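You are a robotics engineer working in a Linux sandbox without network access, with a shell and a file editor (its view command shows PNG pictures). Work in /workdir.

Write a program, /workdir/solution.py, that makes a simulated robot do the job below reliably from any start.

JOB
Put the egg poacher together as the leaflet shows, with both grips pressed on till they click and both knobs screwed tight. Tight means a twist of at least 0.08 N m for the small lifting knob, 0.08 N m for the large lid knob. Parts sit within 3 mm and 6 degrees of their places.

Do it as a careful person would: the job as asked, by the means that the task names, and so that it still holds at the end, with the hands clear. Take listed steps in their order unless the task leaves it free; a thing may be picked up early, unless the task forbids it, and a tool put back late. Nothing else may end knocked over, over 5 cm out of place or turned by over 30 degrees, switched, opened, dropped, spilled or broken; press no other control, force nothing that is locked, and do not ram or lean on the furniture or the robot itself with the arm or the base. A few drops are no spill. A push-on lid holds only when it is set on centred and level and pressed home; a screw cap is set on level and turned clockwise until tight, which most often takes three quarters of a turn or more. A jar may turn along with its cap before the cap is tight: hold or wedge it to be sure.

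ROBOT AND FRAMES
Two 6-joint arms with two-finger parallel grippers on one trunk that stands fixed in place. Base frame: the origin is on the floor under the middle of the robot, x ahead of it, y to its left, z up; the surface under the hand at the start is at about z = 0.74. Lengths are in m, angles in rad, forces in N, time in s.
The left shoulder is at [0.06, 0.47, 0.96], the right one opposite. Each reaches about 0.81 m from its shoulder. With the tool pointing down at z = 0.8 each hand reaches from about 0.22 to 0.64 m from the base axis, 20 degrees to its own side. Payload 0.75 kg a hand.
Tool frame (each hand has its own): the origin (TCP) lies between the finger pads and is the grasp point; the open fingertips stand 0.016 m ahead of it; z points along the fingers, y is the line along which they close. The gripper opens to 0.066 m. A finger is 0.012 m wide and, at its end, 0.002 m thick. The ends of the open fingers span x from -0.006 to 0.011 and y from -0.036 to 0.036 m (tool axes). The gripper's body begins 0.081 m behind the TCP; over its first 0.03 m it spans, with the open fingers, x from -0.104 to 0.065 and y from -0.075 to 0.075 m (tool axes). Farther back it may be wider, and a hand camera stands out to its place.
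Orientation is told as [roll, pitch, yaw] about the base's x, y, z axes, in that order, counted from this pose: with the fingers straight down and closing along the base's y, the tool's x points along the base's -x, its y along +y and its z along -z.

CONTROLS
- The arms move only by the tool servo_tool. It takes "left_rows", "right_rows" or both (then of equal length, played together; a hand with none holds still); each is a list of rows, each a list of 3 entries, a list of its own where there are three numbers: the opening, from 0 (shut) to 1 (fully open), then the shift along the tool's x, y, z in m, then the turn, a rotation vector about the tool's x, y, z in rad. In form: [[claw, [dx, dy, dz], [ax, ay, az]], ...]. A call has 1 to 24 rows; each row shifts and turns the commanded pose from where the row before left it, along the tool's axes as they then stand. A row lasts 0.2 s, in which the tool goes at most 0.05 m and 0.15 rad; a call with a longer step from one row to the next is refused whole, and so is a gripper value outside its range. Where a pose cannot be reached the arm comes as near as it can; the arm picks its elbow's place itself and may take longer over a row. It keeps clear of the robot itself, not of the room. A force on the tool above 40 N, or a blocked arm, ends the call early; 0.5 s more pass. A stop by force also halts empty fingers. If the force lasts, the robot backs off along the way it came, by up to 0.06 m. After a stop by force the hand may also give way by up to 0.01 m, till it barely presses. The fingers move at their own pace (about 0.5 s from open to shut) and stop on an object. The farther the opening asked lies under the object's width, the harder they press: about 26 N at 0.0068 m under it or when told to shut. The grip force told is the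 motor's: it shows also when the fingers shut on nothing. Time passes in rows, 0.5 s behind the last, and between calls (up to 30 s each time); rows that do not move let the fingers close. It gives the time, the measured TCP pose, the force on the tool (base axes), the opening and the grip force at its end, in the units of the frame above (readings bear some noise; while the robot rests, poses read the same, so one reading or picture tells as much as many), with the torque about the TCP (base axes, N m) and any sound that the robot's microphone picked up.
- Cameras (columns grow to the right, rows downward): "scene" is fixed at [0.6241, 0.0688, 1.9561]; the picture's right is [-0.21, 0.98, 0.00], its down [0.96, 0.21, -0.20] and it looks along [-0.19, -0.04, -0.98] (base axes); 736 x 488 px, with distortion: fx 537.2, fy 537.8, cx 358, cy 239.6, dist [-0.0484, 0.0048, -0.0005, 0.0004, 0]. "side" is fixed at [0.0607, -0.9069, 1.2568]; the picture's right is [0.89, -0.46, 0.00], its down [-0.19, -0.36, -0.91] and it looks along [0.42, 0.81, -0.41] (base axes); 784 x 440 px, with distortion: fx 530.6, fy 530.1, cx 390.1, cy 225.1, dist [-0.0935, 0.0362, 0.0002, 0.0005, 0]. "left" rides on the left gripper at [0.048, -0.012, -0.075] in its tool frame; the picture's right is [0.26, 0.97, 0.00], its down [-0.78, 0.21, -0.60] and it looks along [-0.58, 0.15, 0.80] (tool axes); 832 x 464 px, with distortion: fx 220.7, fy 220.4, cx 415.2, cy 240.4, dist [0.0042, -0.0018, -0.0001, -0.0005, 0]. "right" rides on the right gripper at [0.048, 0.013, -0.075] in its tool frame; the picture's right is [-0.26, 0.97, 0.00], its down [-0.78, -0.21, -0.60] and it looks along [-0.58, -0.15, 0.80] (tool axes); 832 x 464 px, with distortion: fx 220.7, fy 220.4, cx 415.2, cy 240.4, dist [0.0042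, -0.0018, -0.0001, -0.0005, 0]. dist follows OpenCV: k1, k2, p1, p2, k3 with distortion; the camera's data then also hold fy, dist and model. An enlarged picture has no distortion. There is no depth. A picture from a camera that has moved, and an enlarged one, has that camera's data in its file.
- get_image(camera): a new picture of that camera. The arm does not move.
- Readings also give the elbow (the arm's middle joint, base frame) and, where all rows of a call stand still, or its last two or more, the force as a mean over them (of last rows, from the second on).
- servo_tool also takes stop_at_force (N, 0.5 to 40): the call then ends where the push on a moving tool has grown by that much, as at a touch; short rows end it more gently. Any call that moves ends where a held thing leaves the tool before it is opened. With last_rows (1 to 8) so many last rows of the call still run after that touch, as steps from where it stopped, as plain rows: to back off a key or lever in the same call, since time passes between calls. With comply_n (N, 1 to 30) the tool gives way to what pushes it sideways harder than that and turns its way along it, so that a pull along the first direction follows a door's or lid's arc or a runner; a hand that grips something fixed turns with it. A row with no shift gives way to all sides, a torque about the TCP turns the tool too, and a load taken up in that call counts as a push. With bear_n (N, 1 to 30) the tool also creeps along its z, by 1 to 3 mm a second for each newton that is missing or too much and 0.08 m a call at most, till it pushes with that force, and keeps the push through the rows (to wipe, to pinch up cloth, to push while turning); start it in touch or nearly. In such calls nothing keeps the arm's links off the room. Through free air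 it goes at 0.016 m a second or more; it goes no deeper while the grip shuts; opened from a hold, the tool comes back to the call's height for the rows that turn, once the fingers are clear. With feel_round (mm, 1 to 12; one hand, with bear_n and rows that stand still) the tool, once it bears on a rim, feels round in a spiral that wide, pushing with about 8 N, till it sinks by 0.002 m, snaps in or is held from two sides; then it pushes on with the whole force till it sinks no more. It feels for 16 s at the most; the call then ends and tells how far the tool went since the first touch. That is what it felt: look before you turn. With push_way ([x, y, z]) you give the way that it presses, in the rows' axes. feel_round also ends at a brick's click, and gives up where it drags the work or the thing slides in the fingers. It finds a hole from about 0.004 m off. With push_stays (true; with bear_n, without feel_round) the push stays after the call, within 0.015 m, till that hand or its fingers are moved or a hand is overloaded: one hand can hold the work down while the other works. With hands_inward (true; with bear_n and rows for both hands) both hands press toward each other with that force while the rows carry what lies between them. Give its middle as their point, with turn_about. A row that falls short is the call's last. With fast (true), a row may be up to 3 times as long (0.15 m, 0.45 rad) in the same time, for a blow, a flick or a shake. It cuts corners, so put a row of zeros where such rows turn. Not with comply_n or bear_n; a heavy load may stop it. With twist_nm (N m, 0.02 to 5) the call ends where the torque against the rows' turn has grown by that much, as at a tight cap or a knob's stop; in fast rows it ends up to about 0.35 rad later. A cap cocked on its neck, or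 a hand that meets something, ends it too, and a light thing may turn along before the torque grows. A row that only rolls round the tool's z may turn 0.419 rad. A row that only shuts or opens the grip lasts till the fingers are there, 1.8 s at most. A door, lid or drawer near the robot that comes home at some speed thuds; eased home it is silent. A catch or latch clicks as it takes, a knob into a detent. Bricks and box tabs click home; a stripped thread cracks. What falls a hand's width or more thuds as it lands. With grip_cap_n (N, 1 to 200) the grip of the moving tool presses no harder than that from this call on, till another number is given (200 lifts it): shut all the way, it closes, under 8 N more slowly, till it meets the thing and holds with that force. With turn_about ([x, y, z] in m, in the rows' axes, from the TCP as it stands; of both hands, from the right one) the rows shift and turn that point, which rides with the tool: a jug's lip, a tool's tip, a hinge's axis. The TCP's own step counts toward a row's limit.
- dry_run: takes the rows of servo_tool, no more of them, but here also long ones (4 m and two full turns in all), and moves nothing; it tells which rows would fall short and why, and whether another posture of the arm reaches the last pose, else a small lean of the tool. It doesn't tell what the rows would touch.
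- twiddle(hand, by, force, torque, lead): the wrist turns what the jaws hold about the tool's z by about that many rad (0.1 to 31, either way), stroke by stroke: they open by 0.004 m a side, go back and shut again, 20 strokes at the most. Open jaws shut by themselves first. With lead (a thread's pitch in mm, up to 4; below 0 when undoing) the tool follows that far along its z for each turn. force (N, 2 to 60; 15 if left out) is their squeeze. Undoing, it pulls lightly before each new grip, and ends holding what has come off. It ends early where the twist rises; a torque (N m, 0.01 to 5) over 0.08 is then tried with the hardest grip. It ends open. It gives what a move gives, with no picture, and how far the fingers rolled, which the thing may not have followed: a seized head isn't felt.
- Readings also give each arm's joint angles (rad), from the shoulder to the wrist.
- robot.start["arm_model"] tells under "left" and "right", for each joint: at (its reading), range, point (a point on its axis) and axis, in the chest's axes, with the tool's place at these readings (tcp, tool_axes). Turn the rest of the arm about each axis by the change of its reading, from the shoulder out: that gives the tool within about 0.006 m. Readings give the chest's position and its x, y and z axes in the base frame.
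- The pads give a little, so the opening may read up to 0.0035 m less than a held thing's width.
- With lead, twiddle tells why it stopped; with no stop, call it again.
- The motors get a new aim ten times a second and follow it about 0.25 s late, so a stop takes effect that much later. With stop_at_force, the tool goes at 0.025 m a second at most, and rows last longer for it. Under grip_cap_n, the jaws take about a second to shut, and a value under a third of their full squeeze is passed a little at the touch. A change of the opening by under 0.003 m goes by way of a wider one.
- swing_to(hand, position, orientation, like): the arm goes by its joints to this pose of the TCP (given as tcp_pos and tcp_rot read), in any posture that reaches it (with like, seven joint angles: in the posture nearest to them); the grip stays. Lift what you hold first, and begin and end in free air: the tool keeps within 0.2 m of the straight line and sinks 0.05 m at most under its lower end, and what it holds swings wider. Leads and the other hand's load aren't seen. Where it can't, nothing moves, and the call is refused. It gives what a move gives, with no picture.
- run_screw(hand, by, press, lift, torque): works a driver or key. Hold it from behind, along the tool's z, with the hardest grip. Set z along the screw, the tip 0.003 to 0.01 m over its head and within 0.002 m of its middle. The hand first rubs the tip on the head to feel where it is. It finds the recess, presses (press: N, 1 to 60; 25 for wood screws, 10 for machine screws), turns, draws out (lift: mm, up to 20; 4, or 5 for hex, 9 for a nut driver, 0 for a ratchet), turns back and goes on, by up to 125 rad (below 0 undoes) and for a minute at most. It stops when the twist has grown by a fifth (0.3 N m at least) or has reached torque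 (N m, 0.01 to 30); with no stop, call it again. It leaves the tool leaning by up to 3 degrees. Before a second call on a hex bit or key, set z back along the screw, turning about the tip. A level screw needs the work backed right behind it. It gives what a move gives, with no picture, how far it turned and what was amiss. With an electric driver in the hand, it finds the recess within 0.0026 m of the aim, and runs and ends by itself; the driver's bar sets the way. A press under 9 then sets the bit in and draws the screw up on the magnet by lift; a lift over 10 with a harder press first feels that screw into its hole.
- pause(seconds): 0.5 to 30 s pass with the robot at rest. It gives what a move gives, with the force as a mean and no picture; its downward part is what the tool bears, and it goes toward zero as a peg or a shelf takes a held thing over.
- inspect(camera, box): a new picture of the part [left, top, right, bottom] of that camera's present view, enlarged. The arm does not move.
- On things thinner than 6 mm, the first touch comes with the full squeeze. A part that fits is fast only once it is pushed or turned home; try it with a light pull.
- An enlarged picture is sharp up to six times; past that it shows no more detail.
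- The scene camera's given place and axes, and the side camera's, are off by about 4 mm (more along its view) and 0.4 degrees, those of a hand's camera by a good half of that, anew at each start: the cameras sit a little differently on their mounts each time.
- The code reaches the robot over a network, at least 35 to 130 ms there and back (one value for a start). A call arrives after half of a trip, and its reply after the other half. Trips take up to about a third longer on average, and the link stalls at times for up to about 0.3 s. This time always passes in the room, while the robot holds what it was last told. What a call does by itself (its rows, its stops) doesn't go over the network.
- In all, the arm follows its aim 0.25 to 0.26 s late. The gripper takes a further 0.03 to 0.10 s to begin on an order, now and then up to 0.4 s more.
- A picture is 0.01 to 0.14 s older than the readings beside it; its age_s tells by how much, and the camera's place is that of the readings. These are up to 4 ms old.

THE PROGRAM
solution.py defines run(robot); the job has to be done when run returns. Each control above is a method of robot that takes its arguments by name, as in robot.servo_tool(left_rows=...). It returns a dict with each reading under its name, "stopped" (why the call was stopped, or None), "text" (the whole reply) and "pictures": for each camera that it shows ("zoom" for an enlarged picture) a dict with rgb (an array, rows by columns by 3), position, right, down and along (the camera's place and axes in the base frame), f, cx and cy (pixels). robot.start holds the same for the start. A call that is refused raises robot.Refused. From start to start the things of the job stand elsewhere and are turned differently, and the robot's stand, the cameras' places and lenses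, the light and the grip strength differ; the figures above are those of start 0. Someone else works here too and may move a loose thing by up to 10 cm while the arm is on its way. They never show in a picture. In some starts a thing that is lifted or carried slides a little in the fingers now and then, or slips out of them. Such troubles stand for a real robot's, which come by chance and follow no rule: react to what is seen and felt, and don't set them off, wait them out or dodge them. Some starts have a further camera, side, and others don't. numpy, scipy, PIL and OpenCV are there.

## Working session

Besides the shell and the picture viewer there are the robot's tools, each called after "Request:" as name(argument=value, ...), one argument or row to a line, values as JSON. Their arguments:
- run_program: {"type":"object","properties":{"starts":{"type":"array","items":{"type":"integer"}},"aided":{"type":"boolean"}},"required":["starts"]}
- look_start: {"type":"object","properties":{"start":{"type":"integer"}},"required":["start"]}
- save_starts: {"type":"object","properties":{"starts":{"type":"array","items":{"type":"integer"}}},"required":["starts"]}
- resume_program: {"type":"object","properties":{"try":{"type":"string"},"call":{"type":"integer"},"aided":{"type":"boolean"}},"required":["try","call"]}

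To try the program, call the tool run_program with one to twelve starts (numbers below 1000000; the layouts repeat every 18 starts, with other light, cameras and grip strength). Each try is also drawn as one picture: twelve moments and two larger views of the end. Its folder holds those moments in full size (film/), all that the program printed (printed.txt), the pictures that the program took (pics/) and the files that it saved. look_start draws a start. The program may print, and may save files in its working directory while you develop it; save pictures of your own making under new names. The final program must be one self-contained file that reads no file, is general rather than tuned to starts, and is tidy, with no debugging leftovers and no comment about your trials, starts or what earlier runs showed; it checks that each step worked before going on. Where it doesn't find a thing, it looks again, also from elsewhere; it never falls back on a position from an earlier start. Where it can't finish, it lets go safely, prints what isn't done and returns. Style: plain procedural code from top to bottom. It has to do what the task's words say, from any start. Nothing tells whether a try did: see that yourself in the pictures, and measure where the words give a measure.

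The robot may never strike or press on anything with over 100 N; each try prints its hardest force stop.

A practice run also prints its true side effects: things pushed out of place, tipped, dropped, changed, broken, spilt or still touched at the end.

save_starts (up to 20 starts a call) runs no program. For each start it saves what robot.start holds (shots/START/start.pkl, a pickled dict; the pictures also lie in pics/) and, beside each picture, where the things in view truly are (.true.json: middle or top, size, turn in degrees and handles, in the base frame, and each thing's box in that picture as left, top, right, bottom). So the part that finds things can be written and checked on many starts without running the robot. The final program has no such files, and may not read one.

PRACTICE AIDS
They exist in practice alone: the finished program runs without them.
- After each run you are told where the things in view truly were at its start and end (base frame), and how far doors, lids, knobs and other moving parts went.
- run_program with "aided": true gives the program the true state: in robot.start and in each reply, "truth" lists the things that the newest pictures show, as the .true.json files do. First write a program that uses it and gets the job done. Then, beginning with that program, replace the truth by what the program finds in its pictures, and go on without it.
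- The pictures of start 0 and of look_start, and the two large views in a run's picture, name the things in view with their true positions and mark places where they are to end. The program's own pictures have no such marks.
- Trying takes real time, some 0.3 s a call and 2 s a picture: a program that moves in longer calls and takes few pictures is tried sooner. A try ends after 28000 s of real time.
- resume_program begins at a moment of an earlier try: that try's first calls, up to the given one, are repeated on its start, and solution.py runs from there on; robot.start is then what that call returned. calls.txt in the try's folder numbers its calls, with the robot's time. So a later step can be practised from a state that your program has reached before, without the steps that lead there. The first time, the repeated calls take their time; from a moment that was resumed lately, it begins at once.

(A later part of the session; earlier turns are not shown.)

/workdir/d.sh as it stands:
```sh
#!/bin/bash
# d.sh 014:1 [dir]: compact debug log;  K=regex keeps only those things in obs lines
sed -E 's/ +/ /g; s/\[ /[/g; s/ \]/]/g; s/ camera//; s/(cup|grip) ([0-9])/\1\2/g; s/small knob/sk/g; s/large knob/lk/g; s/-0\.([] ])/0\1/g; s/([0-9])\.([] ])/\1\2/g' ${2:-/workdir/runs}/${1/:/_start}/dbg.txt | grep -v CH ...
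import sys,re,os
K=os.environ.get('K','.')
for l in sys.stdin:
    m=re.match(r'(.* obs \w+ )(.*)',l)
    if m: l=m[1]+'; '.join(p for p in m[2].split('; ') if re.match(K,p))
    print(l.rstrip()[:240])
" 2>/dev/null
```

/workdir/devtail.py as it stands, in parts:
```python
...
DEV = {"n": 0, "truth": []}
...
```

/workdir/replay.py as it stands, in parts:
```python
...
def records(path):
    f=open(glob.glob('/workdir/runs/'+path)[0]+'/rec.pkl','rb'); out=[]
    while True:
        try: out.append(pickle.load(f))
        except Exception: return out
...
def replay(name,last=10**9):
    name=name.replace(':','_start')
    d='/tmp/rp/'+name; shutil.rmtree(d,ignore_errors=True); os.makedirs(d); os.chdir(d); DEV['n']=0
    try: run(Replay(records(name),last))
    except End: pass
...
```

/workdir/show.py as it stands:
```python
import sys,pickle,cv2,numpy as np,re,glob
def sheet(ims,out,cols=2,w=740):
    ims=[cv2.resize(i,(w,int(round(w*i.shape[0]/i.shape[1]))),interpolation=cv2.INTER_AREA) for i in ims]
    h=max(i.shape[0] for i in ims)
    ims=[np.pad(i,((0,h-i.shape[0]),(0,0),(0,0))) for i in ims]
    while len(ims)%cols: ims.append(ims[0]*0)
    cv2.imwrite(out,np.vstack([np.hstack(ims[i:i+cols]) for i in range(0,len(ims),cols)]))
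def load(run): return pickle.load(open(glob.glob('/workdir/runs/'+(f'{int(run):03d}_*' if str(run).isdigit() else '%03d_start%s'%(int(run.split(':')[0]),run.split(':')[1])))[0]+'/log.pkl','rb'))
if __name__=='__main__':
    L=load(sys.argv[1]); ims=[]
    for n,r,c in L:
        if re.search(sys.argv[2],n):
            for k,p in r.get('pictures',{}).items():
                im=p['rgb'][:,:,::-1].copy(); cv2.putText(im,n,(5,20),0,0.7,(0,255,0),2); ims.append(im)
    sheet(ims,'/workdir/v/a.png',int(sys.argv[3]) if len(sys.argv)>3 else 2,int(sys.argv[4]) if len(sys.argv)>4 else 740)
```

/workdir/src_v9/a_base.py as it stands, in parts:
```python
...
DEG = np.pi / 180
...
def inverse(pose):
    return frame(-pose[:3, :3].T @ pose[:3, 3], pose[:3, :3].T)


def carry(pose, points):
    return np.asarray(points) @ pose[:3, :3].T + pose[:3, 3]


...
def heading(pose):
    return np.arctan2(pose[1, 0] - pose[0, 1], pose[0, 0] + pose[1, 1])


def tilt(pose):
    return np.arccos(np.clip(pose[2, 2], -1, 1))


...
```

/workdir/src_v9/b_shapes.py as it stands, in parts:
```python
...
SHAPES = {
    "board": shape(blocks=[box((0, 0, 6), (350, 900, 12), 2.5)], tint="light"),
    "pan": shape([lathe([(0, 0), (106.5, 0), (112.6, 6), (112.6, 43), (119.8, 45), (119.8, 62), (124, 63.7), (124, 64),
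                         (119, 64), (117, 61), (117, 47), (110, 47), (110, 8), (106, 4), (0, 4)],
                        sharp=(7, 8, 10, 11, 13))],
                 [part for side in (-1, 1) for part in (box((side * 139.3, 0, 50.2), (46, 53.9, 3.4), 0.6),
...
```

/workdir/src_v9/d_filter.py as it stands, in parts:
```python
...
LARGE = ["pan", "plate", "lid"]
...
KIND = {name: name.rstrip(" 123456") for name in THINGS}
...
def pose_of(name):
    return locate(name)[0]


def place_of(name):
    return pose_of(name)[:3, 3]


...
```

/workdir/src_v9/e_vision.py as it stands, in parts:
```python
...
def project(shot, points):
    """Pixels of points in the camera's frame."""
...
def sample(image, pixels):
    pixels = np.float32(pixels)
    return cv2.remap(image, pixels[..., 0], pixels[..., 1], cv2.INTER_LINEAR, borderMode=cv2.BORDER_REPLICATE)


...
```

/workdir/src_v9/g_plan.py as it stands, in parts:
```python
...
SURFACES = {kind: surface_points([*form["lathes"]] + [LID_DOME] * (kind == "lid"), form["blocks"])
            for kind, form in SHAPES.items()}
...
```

```bash
cd /workdir && cat runs/031_start730742/printed.txt | head -20; K='grip|pan' ./d.sh 031:730742 | head -150 | cut -c1-200
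```

```text
Trying again: the grip 2 is not where it was.
Trying again: stopped in row 23 (right hand): the held thing left the tool; the commanded pose is now the measured one.
Trying again: the pan is not where it was.
Trying again: the grip 2 is not where it was.
Trying again: the grip 2 is not where it was.
Trying again: the grip 2 is not where it was.
Trying again: the grip 2 is not where it was.
Trying again: the grip 2 is not where it was.
Trying again: the grip 2 is not where it was.
Stopped: the pan is not where it should be. Not done: pressing on the second grip, laying in the cup plate, screwing on the lifting knob, setting in the cups, putting on the lid, screwing on the lid knob, the last check.
The left hand is not clear: stopped in row 7 (left hand): the force on the tool passed its limit at 40 N (the readings are from after the stop); the commanded pose is now the measured one.
[0 0s] STEP get_bearings
[3 6s] cand board 0.86 [515 28 746] 1
[3 6s] find board 0.86 (array([519., 27., 740]), 0, 1, 0)
[4 6s] cand pan 0.94 [562 25 762] 0
[4 6s] find pan 0.94 (array([563., 28., 752]), -90, 0, 0)
[5 6s] cand plate 0.96 [624 394 763] 0
[5 6s] find plate 0.96 (array([627., 400., 752]), -13, 0, 0)
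[6 6s] cand lid 0.93 [590 -294 762] 0
[6 6s] find lid 0.93 (array([592., -294., 752]), 0, 0, 0)
[7 6s] cand grip1 0.98 [366 -477 750] 0
[7 6s] find grip1 0.98 (array([367., -477., 739]), -95, 0, 0)
[8 6s] cand grip2 0.67 [442 432 766] 0
[9 6s] cand grip2 0.66 [327 67 748] 11
[10 6s] cand grip2 0.45 [329 19 739] 1
[11 6s] cand grip2 0.62 [347 -461 775] 103
[12 6s] cand grip2 0.79 [327 330 733] 2
[12 6s] find grip2 0.79 (array([324., 323., 739]), 0, 2, 0)
[13 6s] cand cup1 0.92 [386 339 760] 0
[13 6s] find cup1 0.92 (array([387., 343., 752]), 90, 0, 0)
[14 6s] cand cup2 0.98 [348 149 759] 1
[14 6s] find cup2 0.98 (array([348., 152., 752]), -77, 1, 12)
[15 6s] cand cup3 1.00 [386 -92 762] 0
[15 6s] find cup3 1.00 (array([386., -92., 752]), -90, 0, 0)
[16 6s] cand cup4 0.96 [386 238 759] 0
[16 6s] find cup4 0.96 (array([386., 241., 752]), 90, 0, 0)
[17 6s] cand cup5 0.94 [367 -285 763] 1
[17 6s] other cup5 0.73 0.41 [0 0 -30] 0
[17 6s] other cup5 0.73 0.06 [0 0 25] 0
[17 6s] other cup5 0.73 0.06 [0 0 125] 0
[17 6s] other cup5 0.73 0.06 [0 0 100] 0
[17 6s] find cup5 0.94 (array([368., -286., 752]), 116, 1, 0)
[18 6s] cand cup6 0.98 [386 -195 763] 1
[18 6s] find cup6 0.98 (array([387., -193., 752]), -90, 1, 0)
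[19 6s] cand sk 0.93 [329 34 745] 1
[19 6s] find sk 0.93 (array([328., 35., 740]), 0, 1, 0)
[20 6s] cand lk 0.96 [384 -15 761] 1
[20 6s] find lk 0.96 (array([383., -12., 752]), 0, 1, 0)
[22 31s] obs left grip2 0.61/10 d[-0.9 3.6 0 0 0 0]
[24 33s] obs left grip2 0.68/10 d[12.9 -6 -0.2 0 0.1 -0.6]
[26 39s] obs left pan 0.90/4 d[-0.4 1.3 0 0 0 -0.1]; grip2 0.03/3
[29 46s] obs right grip1 1.00/10 d[-0.6 3.1 0 0 0 0.5]
[31 48s] obs right grip1 1.00/4 d[2 0.7 0 0 0 0]
[33 54s] obs right pan 0.86/3 d[-1 -1 -0.1 0 0 0]
[34 57s] STEP fit_grip grip1
[34 57s] VIEW grip1 right cost 0.2 [0.37 -0.42 0.83]
[36 63s] obs right grip1 0.99/10
[37 63s] obs rightZ grip1 0.94/10
[38 63s] VIEW grip1 right cost 32.3 [0.36 -0.53 0.83]
[38 63s] FACES [([0.1, 1.0, -0.0], 0.03), ([-0.0, 0.0, 1.0], 0.01)]
[38 63s] PLAN grip1 right cost 0.6 pitch -25
[40 69s] obs right grip1 0.92/10
[41 69s] obs rightZ grip1 1.00/10
[43 71s] obs right grip1 0.92/10
[44 71s] obs rightZ grip1 1.00/10
[47 76s] lift [0 0 20]
[49 77s] obs right grip1 0.98/8 d[-0.4 1 0.5 0.4 0.4 -0.2]
[49 77s] inhand [1.01 0.12 -1.24 -0.3 0.58 -0.06] 0.025
[52 85s] obs sceneZ pan 0.96/5
[53 85s] obs right pan 0.85/4; grip1 0.97/8 d[-0.1 0 -0.4 -0.4 1 -0.1]
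[55 87s] obs sceneZ pan 0.97/5
[56 87s] obs right pan 0.86/4; grip1 0.99/8
[57 87s] obs rightZ pan 0.76/0; grip1 1.00/7
[58 89s] lined d [0.6 0.1 15.6 0.3 -0.1 0.1] F [0.1, -0.4, 1.0] [-0.03, 0.1, 0.0] w 0.025
[59 90s] enter d [-1.1 -0.7 8.5 -0.2 0 0] F [-2.6, -1.5, 1.2] [0.03, -0.04, 0.01] w 0.025
[60 90s] >> servo_tool None ['heard: snap']
[60 92s] push5 d [-1.8 -0.8 0.3 -0.6 0.3 -0.2] F [-4.1, -2.7, 10.5] [0.28, 0.13, 0.12] w 0.025
[63 96s] obs sceneZ pan 0.97/5
[64 96s] obs right pan 0.84/4; grip1 0.92/10
[64 96s] MISS grip1 [0.08 -0.09 0.07 0.06] heard: snap
[64 96s] STEP fit_grip grip2
[64 96s] VIEW grip2 left cost 0.1 [0.24 0.27 0.83]
[67 104s] obs left grip2 0.69/10 d[-5.9 1.3 -0.2 0 0 0.3]
[68 104s] other grip2 0.69 0.58 [0 90 0] 0
[68 104s] obs leftZ grip2 0.47/10
[68 104s] MISHAP the grip2 is not where it was
[73 111s] cand grip2 0.65 [333 229 744] 15
[74 111s] cand grip2 0.67 [461 446 751] 92
[75 111s] cand grip2 0.71 [342 64 748] 72
[76 111s] cand grip2 0.96 [560 -118 829] 79
[76 111s] find grip2 0.96 (array([560., -118., 830]), 100, 79, 45)
[87 111s] VIEW grip2 right cost 0.5 [0.51 -0.22 0.91]
[90 128s] obs right pan 0.79/3; grip1 1.00/10; grip2 0.89/10 d[3.6 3 -17.2 0.6 14.3 2]
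[91 128s] other grip2 0.75 0.89 [-90 1 -1] 79
[91 128s] obs rightZ grip2 0.90/10 d[-0.7 1.9 -0.5 8.6 0.3 0.2]
[92 128s] VIEW grip2 left cost inf [0.61 -0.01 0.9]
[92 128s] FACES [([-0.0, -1.0, 0.0], 0.04), ([-0.0, 0.0, 1.0], 0.0)]
[92 128s] REST grip2 right cost 0.5 [410.8 -355.41 751.16] 3 0
[94 132s] obs right pan 0.81/5; grip1 0.99/10; grip2 0.99/10
[95 132s] obs rightZ grip2 1.00/10
[97 135s] obs right pan 0.87/4; grip1 0.99/10; grip2 0.99/10
[98 135s] obs rightZ grip2 1.00/10
[100 138s] lift [0 -35 5]
[101 140s] lift [0 0 20]
[103 141s] obs right pan 0.06/2; grip1 0.00/5; grip2 0.94/8 d[0.3 0.1 0.9 -1.1 0.2 0.4]
[103 141s] inhand [0.16 0.3 -0.27 -0.74 -0.12 -0.63] 0.025
[104 141s] >> servo_tool stopped in row 23 (right hand): the held thing left the tool; the commanded pose is now the measured one []
[104 147s] MISHAP stopped in row 23 (right hand): the held thing left the tool; the commanded pose is now the measured one
[110 155s] cand grip2 0.91 [496 -246 783] 16
[110 155s] find grip2 0.91 (array([498., -246., 771]), -22, 16, 31)
[112 155s] cand pan 0.35 [496 -500 752] 0
[113 155s] cand pan 0.12 [457 -146 752] 0
[114 155s] cand pan 0.15 [731 -514 752] 0
[115 155s] cand pan 0.16 [335 -360 752] 0
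[116 155s] cand pan 0.12 [291 -304 752] 0
[116 155s] find pan 0.70 None
[119 155s] cand lid 0.90 [506 -509 747] 3
[119 155s] find lid 0.90 (array([506., -509., 747]), 0, 3, 12)
[127 155s] VIEW grip2 right cost 0.1 [0.43 -0.18 0.86]
[130 176s] obs right pan 0.15/6; grip1 0.09/7; grip2 0.78/10 d[-13.4 -3.8 41.4 -12.8 12.3 -1.9]
[130 176s] MISHAP the pan is not where it was
[136 184s] cand pan 0.82 [623 -313 757] 3
[136 184s] find pan 0.82 (array([623., -313., 757]), -18, 3, 33)
[147 184s] VIEW grip2 right cost 0.1 [0.42 -0.17 0.9]
[150 195s] obs right pan 0.83/3; grip2 0.86/10 d[2.5 0.1 -0.8 -1.9 -3.5 -0.1]
[151 195s] obs rightZ grip2 0.98/10 d[0 -0.1 -0.7 1.7 4 -0.2]
[152 195s] VIEW grip2 right cost 0.3 [0.54 -0.27 0.9]
[154 200s] obs right pan 0.89/3; grip2 0.97/10
[155 200s] obs rightZ grip2 0.94/10
[156 200s] FACES [([-0.9, 0.4, -0.0], 0.02), ([0.0, 0.1, 1.0], 0.0), ([0.9, -0.4, 0.0], 0.14), ([0.0, 0.0, 1.0], 0.01)]
[156 200s] SLIDE right cost 0.6 [-100 100 0] [-87.66 82.75 70.6]
[158 207s] obs sceneZ pan 0.95/4; grip1 0.07/10
[159 207s] obs right pan 0.87/2
[165 220s] obs sceneZ pan 0.84/5 d[-4.2 0.2 -0.1 0.8 -0.6 -3.3]; grip1 0.16/10 d[-7.6 -8.7 0.8 0.8 -0.6 -3.3]; grip2 0.00/10
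[166 220s] obs right pan 0.72/2 d[0.4 0.4 -1.3 0.2 -0.2 0.2]; grip1 0.00/1 d[0.5 0.7 -1.1 0.2 -0.2 0.2]; grip2 0.08/7
[166 220s] PLAN grip2 right cost 0.0 pitch 5
[168 224s] obs right pan 0.60/5; grip1 0.19/4; grip2 0.14/10
[168 224s] MISHAP the grip2 is not where it was
[177 232s] cand grip2 0.95 [393 -152 811] 29
[177 232s] find grip2 0.95 (array([393., -152., 811]), -25, 29, 45)
[180 232s] other cup3 0.97 0.07 [0 0 -95] 0
[180 232s] other cup3 0.97 0.24 [0 0 80] 0
[180 232s] other cup3 0.97 0.48 [0 0 20] 0
[180 232s] other cup3 0.97 0.07 [0 0 55] 0
[180 232s] other cup3 0.97 0.48 [0 0 -10] 0
[185 232s] VIEW grip2 right cost 0.1 [0.33 -0.08 0.9]
[188 247s] obs right pan 0.62/3 d[-1.6 -0.7 -0.1 0 -0.1 -1.4]; grip2 0.70/10 d[3.3 -1.3 7.2 -4 -23.6 3.4]
[189 247s] other grip2 0.70 0.65 [9 76 46] 43
[189 247s] obs rightZ grip2 0.69/10 d[-7.3 3.2 3.1 0.7 -3 4.6]
[190 247s] VIEW grip2 right cost 0.2 [0.43 -0.15 0.91]
[192 254s] obs right pan 0.36/3; grip2 0.16/10
[192 254s] MISHAP the grip2 is not where it was
[197 262s] cand grip2 0.98 [400 -162 824] 79
[197 262s] find grip2 0.98 (array([401., -161., 819]), -31, 79, 45)
[203 262s] other cup3 0.92 0.07 [0 0 -95] 0
[203 262s] other cup3 0.92 0.28 [0 0 80] 0
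[203 262s] other cup3 0.92 0.07 [0 0 55] 0
[203 262s] other cup3 0.92 0.39 [0 0 15] 0
[203 262s] other cup3 0.92 0.13 [0 0 -120] 0
[208 262s] VIEW grip2 right cost 0.1 [0.33 -0.08 0.9]
[211 277s] obs right pan 0.62/3 d[-0.1 -0.2 -0.2 0 -0.1 -1.1]; grip2 0.81/10 d[1 1.2 -6.9 -7.7 4.6 -1.4]
```

View /workdir/runs/031_start730742/film.png

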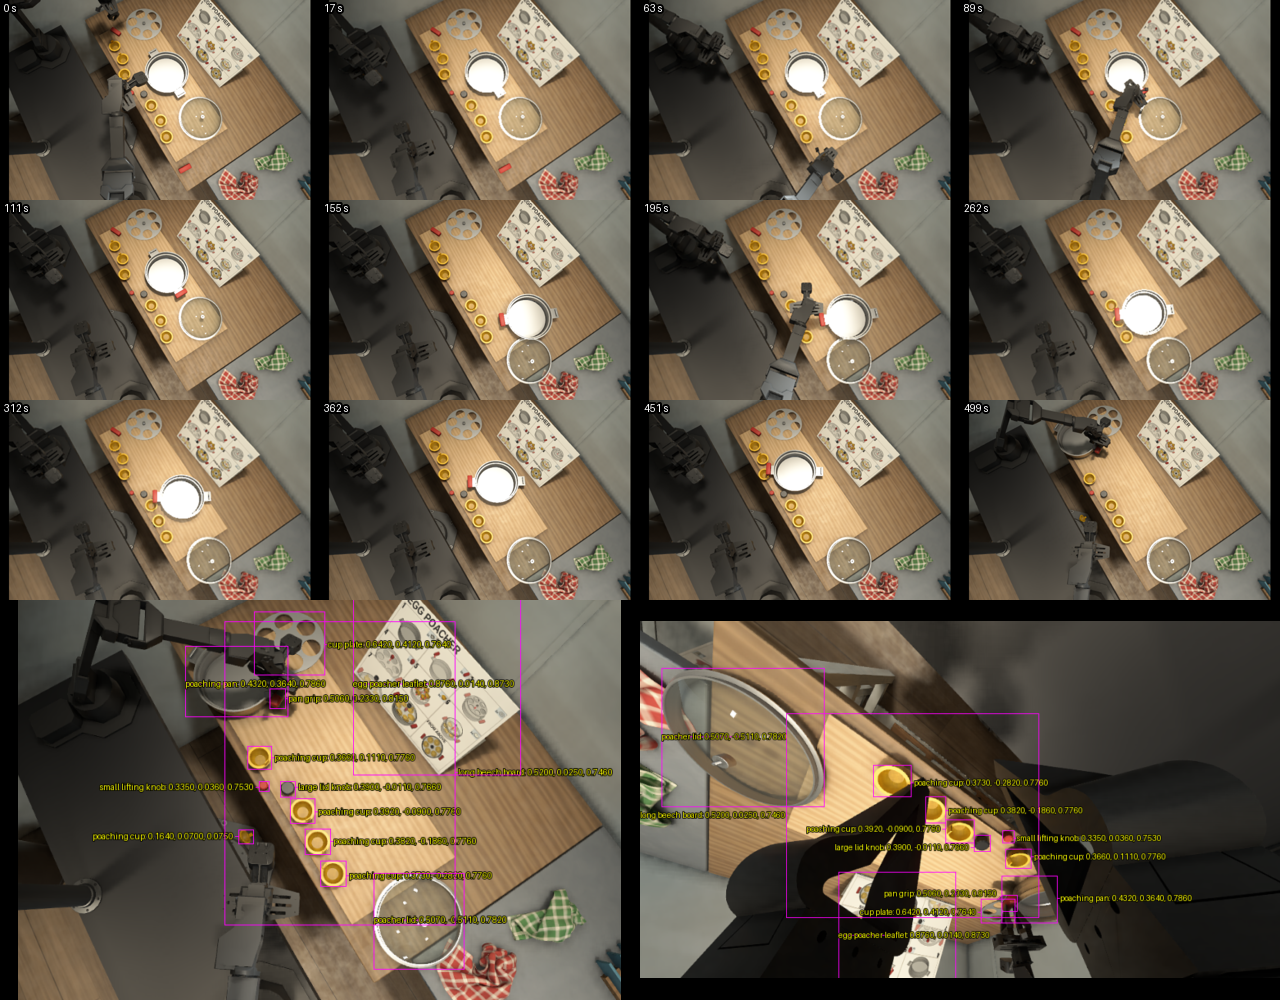

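```bash
cd /workdir && cat raw.py replay.py t11.py dev.py && python3 raw.py 3 1500 0.8 031:730742:3,8,12,9,74,76
```

```text
"""raw.py cols width gamma RUN:start:call,call ... -> v/a.png"""
import sys,pickle,cv2,os,numpy as np
from show import sheet
if os.path.exists('v/a.png'): os.remove('v/a.png')
ims=[]
for a in sys.argv[4:]:
    r,s,cs=a.split(':'); cs=[int(c) for c in cs.split(',')]; f=open(f'runs/{r}_start{s}/rec.pkl','rb')
    for i in range(max(cs)+1):
        n,kw,rep=pickle.load(f)
        if i in cs:
            im=np.uint8(255*(cv2.imdecode(list(rep['pictures'].values())[0]['rgb'],1)[:,:,::-1]/255)**float(sys.argv[3])).copy()
            cv2.putText(im,f'{r}:{s}:{i}',(5,22),0,0.8,(0,255,0),2); ims.append(im)
sheet(ims,'v/a.png',int(sys.argv[1]),int(sys.argv[2]))
"""replay.py RUN [hook.py]: runs the current src on the recorded replies of a run; log in /tmp/rp/RUN/dbg.txt"""
import sys, os, glob, pickle, shutil
os.environ['OMP_NUM_THREADS']='1'; os.environ['OPENBLAS_NUM_THREADS']='1'
for _f in sorted(glob.glob('/workdir/src/*.py'))+['/workdir/devtail.py']: exec(compile(open(_f).read(),_f,'exec'))
def records(path):
    f=open(glob.glob('/workdir/runs/'+path)[0]+'/rec.pkl','rb'); out=[]
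    while True:
        try: out.append(pickle.load(f))
        except Exception: return out
def unpacked(r):
    return dict(r,pictures={k:dict(p,rgb=cv2.imdecode(p['rgb'],1)) for k,p in r['pictures'].items()}) if r.get('pictures') else r
class End(BaseException): pass
def key(kw):
    h=[k for k in kw if k.endswith('_rows')][0]; return h, kw[h][0][0]==0
class Replay:
    class Refused(Exception): pass
    def __init__(s,recs,last=10**9): s.recs=recs[:last+1]; s.i=0; s.start=s.last=unpacked(recs[0][2]); s.key=None; s.off=0
    def step(s):
        s.i+=1; DEV['n']=s.i+s.off
        if s.i>=len(s.recs): raise End
        n,kw,r=s.recs[s.i]
        if n=='servo_tool': s.last=r; s.key=key(kw)
        return unpacked(r)
    def peek(s):
        if s.i+1>=len(s.recs): raise End
        return s.recs[s.i+1]
    def servo_tool(s,**kw):
        if key(kw)!=s.key:
            while s.peek()[0]=='servo_tool' and key(s.peek()[1])!=key(kw): take_reading(s.step())
        if s.peek()[0]=='servo_tool' and key(s.peek()[1])==key(kw): return s.step()
        return s.last
    def get_image(s,camera):
        while not(s.peek()[0]=='get_image' and s.peek()[1]['camera']==camera):
            n=s.peek()[0]; r=s.step()
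            if n=='servo_tool': take_reading(r)
        return s.step()
    def inspect(s,camera,box):
        j=s.i+1; best=None
        for k in list(range(s.i+1,min(s.i+30,len(s.recs))))+list(range(s.i,0,-1))[:30]:
            if s.recs[k][0]=='inspect' and all(s.recs[m][0]=='inspect' for m in range(min(k,s.i+1),max(k,s.i)+1)):
                d=np.abs(np.array(s.recs[k][1]['box'])-box).sum()
                if best is None or d<best[0]: best=d,k
        if best is None: raise End
        if best[1]>s.i: s.i=best[1]; DEV['n']=s.i+s.off
        return unpacked(s.recs[best[1]][2])
Proxy=lambda r:r
def replay(name,last=10**9):
    name=name.replace(':','_start')
    d='/tmp/rp/'+name; shutil.rmtree(d,ignore_errors=True); os.makedirs(d); os.chdir(d); DEV['n']=0
    try: run(Replay(records(name),last))
    except End: pass
if __name__=='__main__':
    if len(sys.argv)>2 and sys.argv[2].endswith('.py'): exec(open('/workdir/'+sys.argv[2]).read())
    else: replay(sys.argv[1],*map(int,sys.argv[2:]))
import json
def truth_cups(n):
    t=json.load(open(glob.glob('/workdir/shots/%d/**/*scene*.true.json'%(n%18),recursive=True)[0])); t=t if isinstance(t,list) else t.get('things',t)
    return [x for x in t if 'cup' in x['name'] and 'plate' not in x['name']]
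_tt=try_turned
def try_turned(shot,name):
    if name in CUPS and not belief['holder'][name]:
        pose,before=pose_of(name),snapshot(); t=min(TC,key=lambda x:length(np.array(x['centre'][:2])-pose[:2,3])); R,W=[],[]
        for o in [pose]+other_ways(shot,name):
            belief['value'][name]=o; f,v=try_fit(shot,name,tab_fit); (R if abs(wrapped(heading(v)-t['yaw']*DEG))<5*DEG else W).append(f)
        recall(before); RES.append((shot['camera'][0],max(R+[0]),max(W+[0])))
    _tt(shot,name)
for RUN in sys.argv[1].split(','):
    RES=[]; TC=truth_cups(int(RUN.split(':')[1])); replay(RUN,520)
    print(RUN,' '.join('%s%02d/%02d'%(c,100*a,100*b) for c,a,b in RES),flush=True)
import glob,os
os.environ['OMP_NUM_THREADS']='1'; os.environ['OPENBLAS_NUM_THREADS']='1'
for _f in sorted(glob.glob('/workdir/src/*.py')): exec(compile(open(_f).read(),_f,'exec'))
from show import sheet,load
import pickle,time,sys
np.set_printoptions(precision=2,suppress=True,linewidth=200)
TK={'poaching pan':'pan','cup plate':'plate','poaching cup':'cup','poacher lid':'lid','pan grip':'grip','small lifting knob':'small knob','large lid knob':'large knob','long beech board':'board'}
def named(truth):
    out={}
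    for t in truth:
        n=[n for n in THINGS if KIND[n]==TK[t['name']] and n not in out][0]; out[n]=t
    return out
def overlay(shot,lines=None,k=2,gamma=0.7,label=''):
    lines=lines or shot.get('lines',{})
    im=cv2.resize(np.uint8(255*(shot['image'][:,:,::-1]/255).clip(0,1)**gamma),None,fx=k,fy=k,interpolation=cv2.INTER_CUBIC)
    for n,l in lines.items():
        for p,w in zip(l['pixels'],l.get('on edge',np.ones(len(l['pixels'])))):
            cv2.circle(im,tuple(np.int32(((p+0.5)*k-0.5)*16)),20,(0,255,0) if w>0.25 else (255,0,255),-1,cv2.LINE_AA,4)
    cv2.putText(im,label,(5,30),0,1,(0,255,255),2)
    return im
def records(path):
    f=open(glob.glob('/workdir/runs/'+path+'*')[0]+'/rec.pkl','rb'); out=[]
    while True:
        try: out.append(pickle.load(f))
        except Exception: return out
def unpack(p): return dict(p,rgb=cv2.imdecode(p['rgb'],1))
UN=np.repeat([MM,DEG],3)
def truth_init(truth):
    for n,t in named(truth).items():
        R = turn_z((t['yaw']+90*('board' in t['name']))*DEG) @ turn([0, np.pi/2*(t['tilt'] == 90), 0]); loose = 0 < t['tilt'] < 80
        T = frame(np.array(t['centre']) - R @ UP*t['size'][2]/2, R)
        if t['tilt'] == 0: T[2, 3] = t['foot_top_z'][0]
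        believe(n, T, [1*MM+loose*4*MM]*2+[(3 if loose else 0.3)*MM]+[(5 if loose else 0.1)*DEG]*2+[1*DEG])
import json
def shot_start(s):
    S=pickle.load(open(f'/workdir/shots/{s}/start.pkl','rb')); t=json.load(open(glob.glob(f'/workdir/shots/{s}/pics/*scene*.true.json')[0]))
    return S,t['things']

def dbg(*a): pass
```

View /workdir/v/a.png

```text
read_image /workdir/v/a.png failed: ret.returncode=1, ret.stderr=b'convert: the picture is 4500x1990 pixels; each side may be at most 4096\n'
```

```bash
cd /workdir && python3 raw.py 3 520 0.8 031:730742:3,8,12,9,74,76; python3 - <<'E'
import json,glob
t=json.load(open(glob.glob('/workdir/shots/%d/pics/*scene*.true.json'%(730742%18))[0]))
for x in t['things']:
    if 'grip' in x['name']: print(x)
E
```

```text
{'name': 'pan grip', 'centre': [0.446, 0.433, 0.763], 'size': [0.026, 0.07, 0.022], 'yaw': -158.0, 'tilt': 0, 'foot_top_z': [0.752, 0.774], 'box': [190, 308, 219, 338]}
{'name': 'pan grip', 'centre': [0.37, -0.476, 0.751], 'size': [0.026, 0.07, 0.022], 'yaw': 85.0, 'tilt': 0, 'foot_top_z': [0.74, 0.762], 'box': [549, 181, 571, 203]}
```

View /workdir/v/a.png

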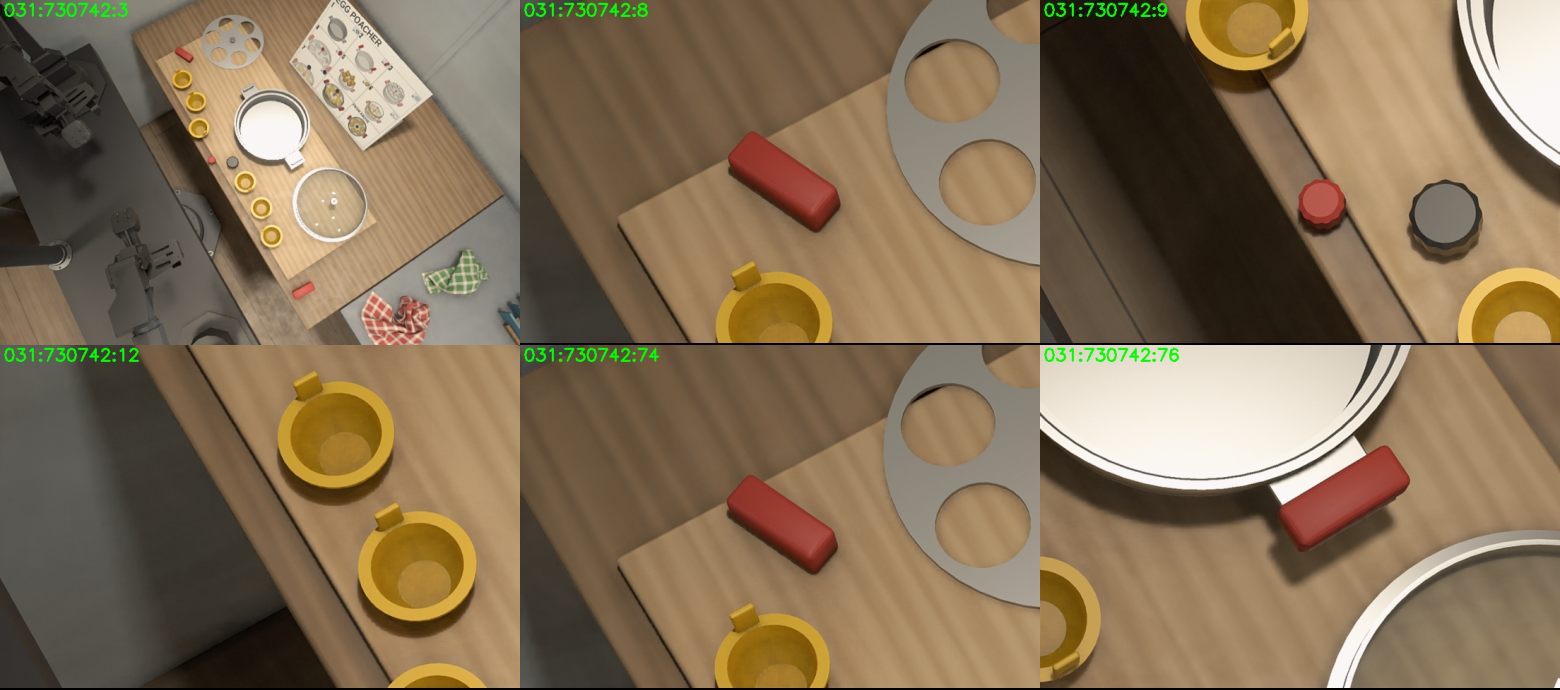

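```bash
cd /workdir && cat > t12.py <<'E'
from show import sheet
ims=[]
_fl=fit_lines
def fit_lines(shot,names):
    L=_fl(shot,names)
    if DEV['n']==8:
        im=np.uint8(255*(shot['image'][:,:,::-1]/255).clip(0,1)**0.75).copy()
        for n,l in L.items():
            for p,w in zip(l['pixels'],l['on edge']): cv2.circle(im,tuple(np.int32(p*16)),10,(0,255,0) if w else (255,0,255),-1,cv2.LINE_AA,4)
            print(n,l['on edge'].mean(),place_of(n),heading(pose_of(n))/DEG,tilt(pose_of(n))/DEG)
        ims.append(cv2.resize(im[150:370,250:500],None,fx=3,fy=3))
        if len(ims)==1: ims.append(cv2.resize(cv2.cvtColor(np.uint8(255*shot['tints']['red']),cv2.COLOR_GRAY2BGR)[150:370,250:500],None,fx=3,fy=3))
    return L
replay(sys.argv[1],9)
os.chdir('/workdir'); sheet(ims,'v/a.png',3,520)
E
python3 replay.py 031:730742 t12.py; grep cand /tmp/rp/031_start730742/dbg.txt
```

```text
grip 2 0.6746031746031746 [0.44 0.43 0.77] 21.884893429259797 0.2826720568938626
grip 2 0.6746031746031746 [0.44 0.43 0.77] 21.99760291040579 0.49685694212567383
grip 2 0.6428571428571429 [0.46 0.46 0.75] 22.01993314993634 90.28658185380107
grip 2 0.6190476190476191 [0.43 0.44 0.76] -157.06831597299796 89.65743654505832
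[3 6s]   cand board 0.86 [515.  28. 746.] 1
[4 6s]   cand pan 0.94 [562.  25. 762.] 0
[5 6s]   cand plate 0.96 [624. 394. 763.] 0
[6 6s]   cand lid 0.93 [ 590. -294.  762.] 0
[7 6s]   cand grip 1 0.98 [ 366. -477.  750.] 0
[8 6s]   cand grip 2 0.67 [442. 432. 766.] 0
[9 6s]   cand grip 2 0.66 [327.  67. 748.] 11
[9 6s]   cand grip 2 0.71 [329.  25. 722.] 3
[9 6s]   cand grip 2 0.61 [ 347. -461.  776.] 102
[9 6s]   cand grip 2 0.46 [339. 344. 751.] 0
[9 6s]   cand cup 1 0.98 [346. 147. 759.] 1
[9 6s]   cand cup 2 0.98 [384. 337. 758.] 1
[9 6s]   cand cup 3 0.80 [385. -95. 760.] 2
[9 6s]   cand cup 4 0.00 [380. 240. 752.] 0
[9 6s]   cand cup 4 0.00 [ 360. -285.  752.] 0
[9 6s]   cand cup 4 0.45 [670. 320. 790.] 164
[9 6s]   cand cup 4 0.96 [ 382. -193.  756.] 1
[9 6s]   cand cup 5 0.00 [380. 235. 752.] 0
[9 6s]   cand cup 5 0.00 [ 360. -290.  752.] 0
[9 6s]   cand cup 5 0.42 [670. 317. 791.] 164
[9 6s]   cand cup 5 0.44 [586. 305. 793.] 164
[9 6s]   cand cup 5 0.25 [ 556. -118.  829.] 164
[9 6s]   cand cup 6 0.00 [380. 235. 752.] 0
[9 6s]   cand cup 6 0.00 [ 360. -290.  752.] 0
[9 6s]   cand cup 6 0.43 [670. 317. 791.] 164
[9 6s]   cand cup 6 0.42 [586. 305. 793.] 164
[9 6s]   cand cup 6 0.28 [ 556. -118.  829.] 164
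[9 6s]   cand small knob 0.96 [324.  29. 750.] 1
[9 6s]   cand large knob 0.95 [378. -18. 761.] 1
```

View /workdir/v/a.png

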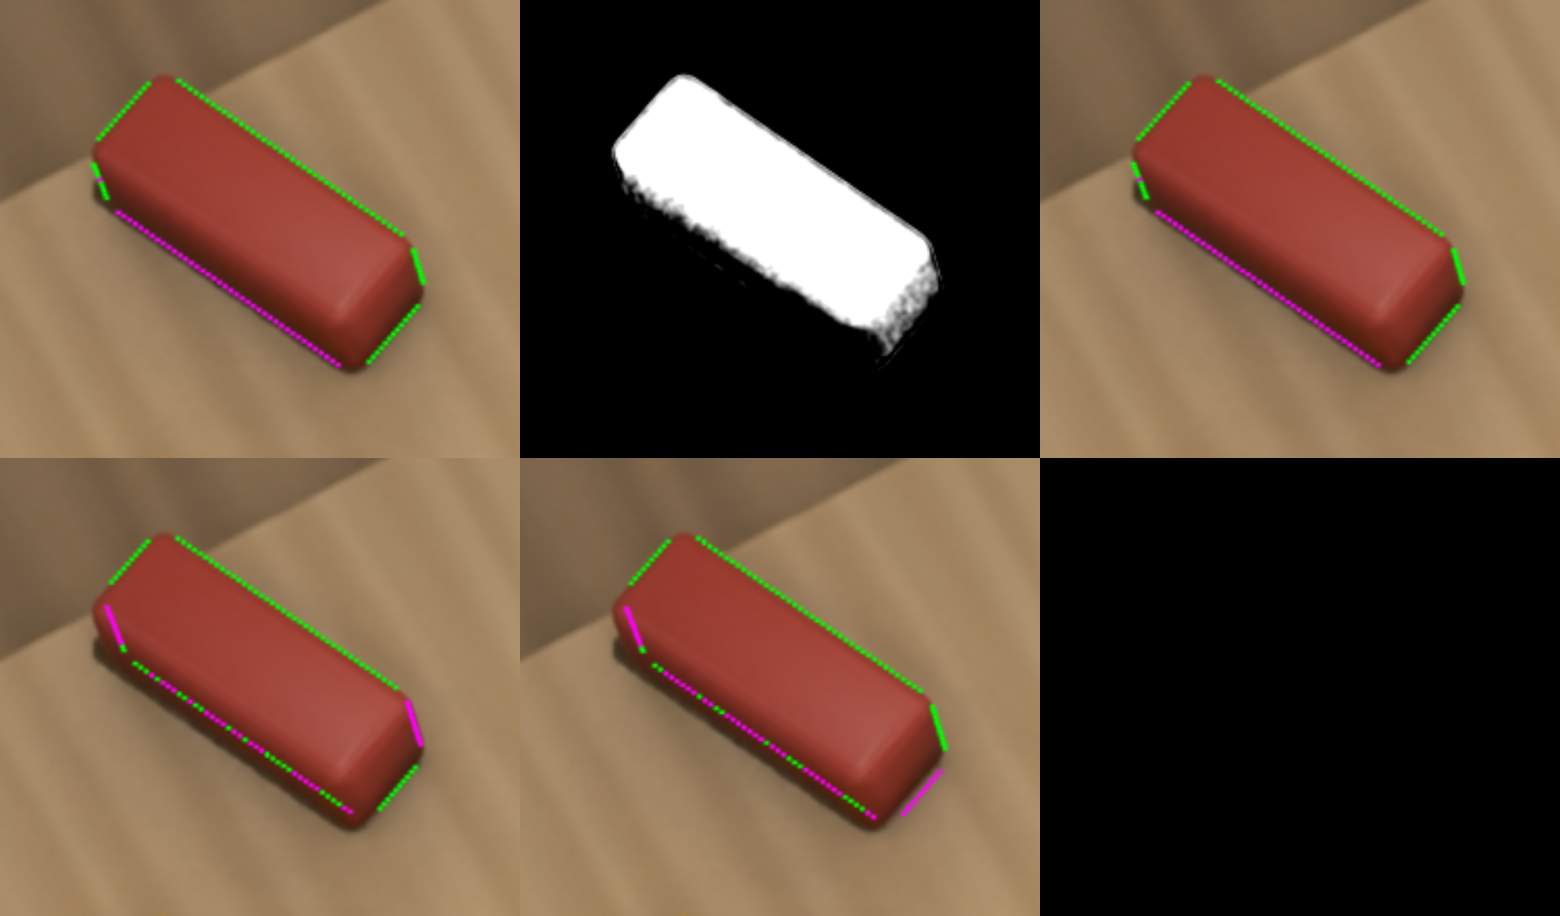

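```bash
cd /workdir && ls runs/*/rec.pkl | sed 's/_start.*//' | uniq -c | tr '\n' ' '; cat > t13.py <<'E'
def tint_share(shot, kind, pose):
    form = SHAPES[kind]
    points = form["middle"] + 0.7 * (SURFACES[kind] - form["middle"])
    tint = shot["tints"][form["tint"]]
    return sample(tint, project(shot, carry(inverse(pose_of(shot["camera"])) @ pose, points))[None]).mean() / (0.5 if form["tint"]=="grey" else 1)
_m=match
def match(shot,name,guess):
    fit,pose=_m(shot,name,guess)
    if name not in LARGE and name!='board': RES.append('%s%02d/%02d'%(name[0],min(99,100*fit),min(99,100*tint_share(shot,KIND[name],pose))))
    return fit,pose
_tr=glance
def glance(*a,**k): raise End
for d in sorted(glob.glob('/workdir/runs/%s_start*'%sys.argv[1])):
    RES=[]; replay(os.path.basename(d),30); print(os.path.basename(d)[9:],' '.join(RES),flush=True)
E
sed -i 's/def records(path):/def records(path,last=10**9):/; s/    while True:\n        try: out/XX/' replay.py; python3 - <<'E'
s=open('/workdir/replay.py').read()
s=s.replace("    while True:\n        try: out.append(pickle.load(f))\n        except Exception: return out\n","    while len(out)<=last:\n        try: out.append(pickle.load(f))\n        except Exception: break\n    return out\n").replace("records(name),last","records(name,last),last")
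open('/workdir/replay.py','w').write(s)
E
(python3 replay.py '03[01]' t13.py > /tmp/a.txt 2>&1 &  python3 replay.py '02[013]' t13.py > /tmp/b.txt 2>&1; wait); cat /tmp/a.txt /tmp/b.txt
```

```text
      1 runs/005       2 runs/006       1 runs/007       1 runs/008       1 runs/009       1 runs/010       1 runs/011       3 runs/012       3 runs/013       8 runs/014       6 runs/015       1 runs/016       1 runs/017       1 runs/018       1 runs/019      12 runs/020      12 runs/021      10 runs/022      12 runs/023       1 runs/024       1 runs/025       1 runs/026       1 runs/027       1 runs/028       1 runs/029      12 runs/030      12 runs/031 17270 g95/93 g98/99 c99/80 c95/88 c96/84 c97/74 c99/72 c96/73 s95/99 l92/99
190077 g97/99 g97/99 c97/83 c94/99 c97/81 c98/78 c85/99 c98/76 s91/92 l85/99
216588 g88/99 g98/79 c93/80 c82/97 c85/80 c97/82 c98/78 c98/82 s96/97 l90/83
257454 g96/99 g93/99 c94/99 c95/99 c97/99 c98/87 c98/90 c99/85 s95/98 l87/99
331495 g98/99 g92/99 c96/97 c99/95 c99/94 c97/97 c94/99 c96/91 s94/99 l91/99
461206 g92/85 g99/99 c99/86 c97/95 c95/80 c85/79 c98/81 c95/79 s94/99 l96/99
483277 g93/99 g99/97 c99/97 c98/96 c98/99 c98/87 c98/92 c99/89 s99/99 l91/99
864335 g96/99 g95/99 c97/97 c97/82 c98/83 c93/99 c97/76 c98/71 s92/99 l91/99
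86669 g99/99 g99/99 c98/99 c98/80 c98/87 c84/79 c87/82 c95/78 s99/98 l89/99
900596 g99/99 g93/99 c91/99 c98/85 c97/81 c85/80 c95/75 c99/72 s97/99 l91/99
905079 g92/99 g90/99 c97/99 c99/96 c98/99 c99/95 c99/96 c97/93 s94/99 l86/99
942139 g99/99 g95/99 c99/99 c99/99 c99/99 c95/99 c99/99 c94/99 s92/99 l93/99
151263 g97/99 g99/99 c99/79 c98/78 c97/94 c79/76 c99/75 c98/76 s89/99 l89/99
157792 g94/99 g99/99 c85/97 c98/91 c98/86 c97/68 c99/72 c97/75 s92/84 l95/99
165508 g98/80 g99/99 c99/98 c98/99 c99/99 c98/98 c99/96 c97/95 s99/98 l85/99
393266 g85/99 g99/99 c99/89 c97/99 c99/85 c98/81 c98/82 c97/78 s97/99 l89/99
420995 g99/84 g99/79 c99/98 c83/99 c98/94 c97/99 c94/99 c98/99 s94/89 l91/97
526542 g99/99 g99/99 c97/91 c96/99 c98/87 c96/87 c98/80 c98/79 s97/99 l91/99
5786 g96/89 g99/99 c93/99 c98/89 c96/99 c98/74 c97/78 c99/76 s92/99 l89/99
693247 g99/99 g78/99 c82/99 c98/75 c85/84 c97/81 c88/79 c95/78 s88/99 l90/99
704845 g97/99 g94/99 c96/91 c97/77 c98/86 c99/85 c98/75 c92/74 s96/99 l89/99
730175 g99/99 g92/99 c87/98 c83/99 c97/98 c97/99 c97/99 c98/99 s95/94 l93/99
730742 g99/99 g83/99 c97/98 c91/99 c99/76 c97/86 c95/99 c97/81 s82/99 l96/97
836619 g93/96 g99/99 c99/89 c99/91 c99/93 c99/82 c98/92 c99/79 s96/88 l88/99
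0 g99/99 g98/85 c97/99 c99/90 c99/86 c97/99 c98/93 c98/85 s84/99 l90/99
10 g97/75 g98/99 c98/86 c98/78 c98/91 c95/97 c96/76 c91/99 s94/97 l92/98
11 g92/99 g99/99 c99/90 c98/96 c98/85 c99/79 c99/90 c93/99 s99/99 l87/99
12 g88/99 g99/82 c81/80 c96/84 c90/89 c99/88 c98/99 c99/73 s99/99 l91/99
13 g93/99 g99/99 c90/99 c99/88 c98/73 c99/77 c96/74 c96/74 s93/99 l89/99
14 g96/99 g99/98 c99/74 c99/87 c82/91 c98/75 c98/73 c99/73 s90/99 l91/99
16 g96/99 g99/94 c96/89 c99/85 c99/90 c98/80 c98/72 c99/76 s97/99 l91/99
3 g99/99 g87/86 c99/82 c99/90 c94/93 c98/81 c99/75 c97/74 s94/98 l90/94
4 g99/98 g99/99 c99/99 c98/91 c99/88 c99/84 c98/81 c98/81 s99/99 l97/99
5 g99/99 g93/99 c77/99 c87/99 c79/99 c96/87 c95/82 c98/65 c98/79 s94/99 l90/99
6 g99/99 g97/99 c96/83 c99/75 c98/89 c91/82 c97/75 c98/72 s97/99 l96/99
9 g83/99 g95/99 c99/75 c97/82 c99/71 c96/75 c98/75 c96/73 s94/99 l94/99
17 g99/98 g99/99 c94/85 c97/82 c99/79 c98/75 c94/97 c98/74 s96/95 l91/99
19 g99/99 g98/99 c98/99 c96/97 c95/99 c99/99 c98/98 c96/99 s94/99 l94/99
20 g99/99 g91/99 c82/82 c94/99 c99/85 c89/79 c98/83 c98/80 s97/99 l91/99
22 g97/99 g91/99 c99/80 c99/80 c95/84 c95/75 c99/73 c97/75 s98/92 l89/99
25 g91/99 g96/91 c96/74 c93/99 c95/76 c97/67 c98/72 c97/72 s97/89 l88/99
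26 g97/99 g99/99 c96/82 c95/96 c99/79 c99/78 c94/78 c81/79 s99/99 l90/99
27 g99/85 g96/98 c98/98 c98/99 c95/99 c97/99 c96/98 c96/99 s95/89 l90/98
29 g92/99 g98/99 c92/99 c99/88 c94/99 c97/93 c98/78 c97/85 s95/99 l95/99
31 g99/99 g97/99 c98/99 c97/87 c98/94 c98/83 c98/86 c99/88 s99/99 l94/99
32 g99/92 g99/99 c98/99 c98/98 c99/90 c99/96 c98/94 c99/97 s99/99 l92/99
33 g85/98 g98/99 c85/83 c94/99 c96/78 c99/93 c92/99 c98/90 s93/82 l87/99
34 g99/87 g97/95 c96/99 c97/98 c94/99 c98/95 c99/97 c95/99 s97/86 l84/99
18 g99/95 g99/81 c98/82 c98/78 c92/98 c93/78 c99/74 c98/72 s96/99 l94/99
21 g87/87 g99/99 c93/99 c98/85 c99/84 c98/76 c96/94 c99/74 s98/99 l91/95
23 g99/99 g96/99 c98/90 c84/99 c94/99 c96/88 c96/78 c99/81 s94/99 l93/99
24 g95/99 g99/99 c97/89 c98/87 c96/82 c98/75 c95/99 c97/78 s96/99 l91/99
28 g99/80 g98/99 c93/91 c97/85 c98/83 c98/74 c91/95 c97/74 s94/99 l90/99
30 g96/99 g99/99 c98/99 c97/82 c95/79 c96/99 c96/85 c98/90 s98/99 l95/99
35 g99/99 g99/99 c84/97 c99/87 c98/79 c99/78 c87/79 c99/78 s94/99 l90/99
37 g97/99 g99/99 c99/88 c98/85 c94/91 c98/79 c96/87 c99/75 s97/99 l93/99
40 g98/99 g99/96 c99/95 c95/99 c84/85 c97/84 c97/80 c99/78 s98/87 l95/99
45 g99/99 g98/97 c98/79 c97/99 c97/90 c98/84 c97/76 c96/75 s92/99 l96/99
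47 g79/99 g89/99 c99/83 c88/77 c85/89 c95/82 c96/77 c97/77 s90/99 l90/99
51 g99/93 g90/93 c93/99 c90/99 c98/71 c98/99 c95/83 c99/79 s89/79 l89/99
```

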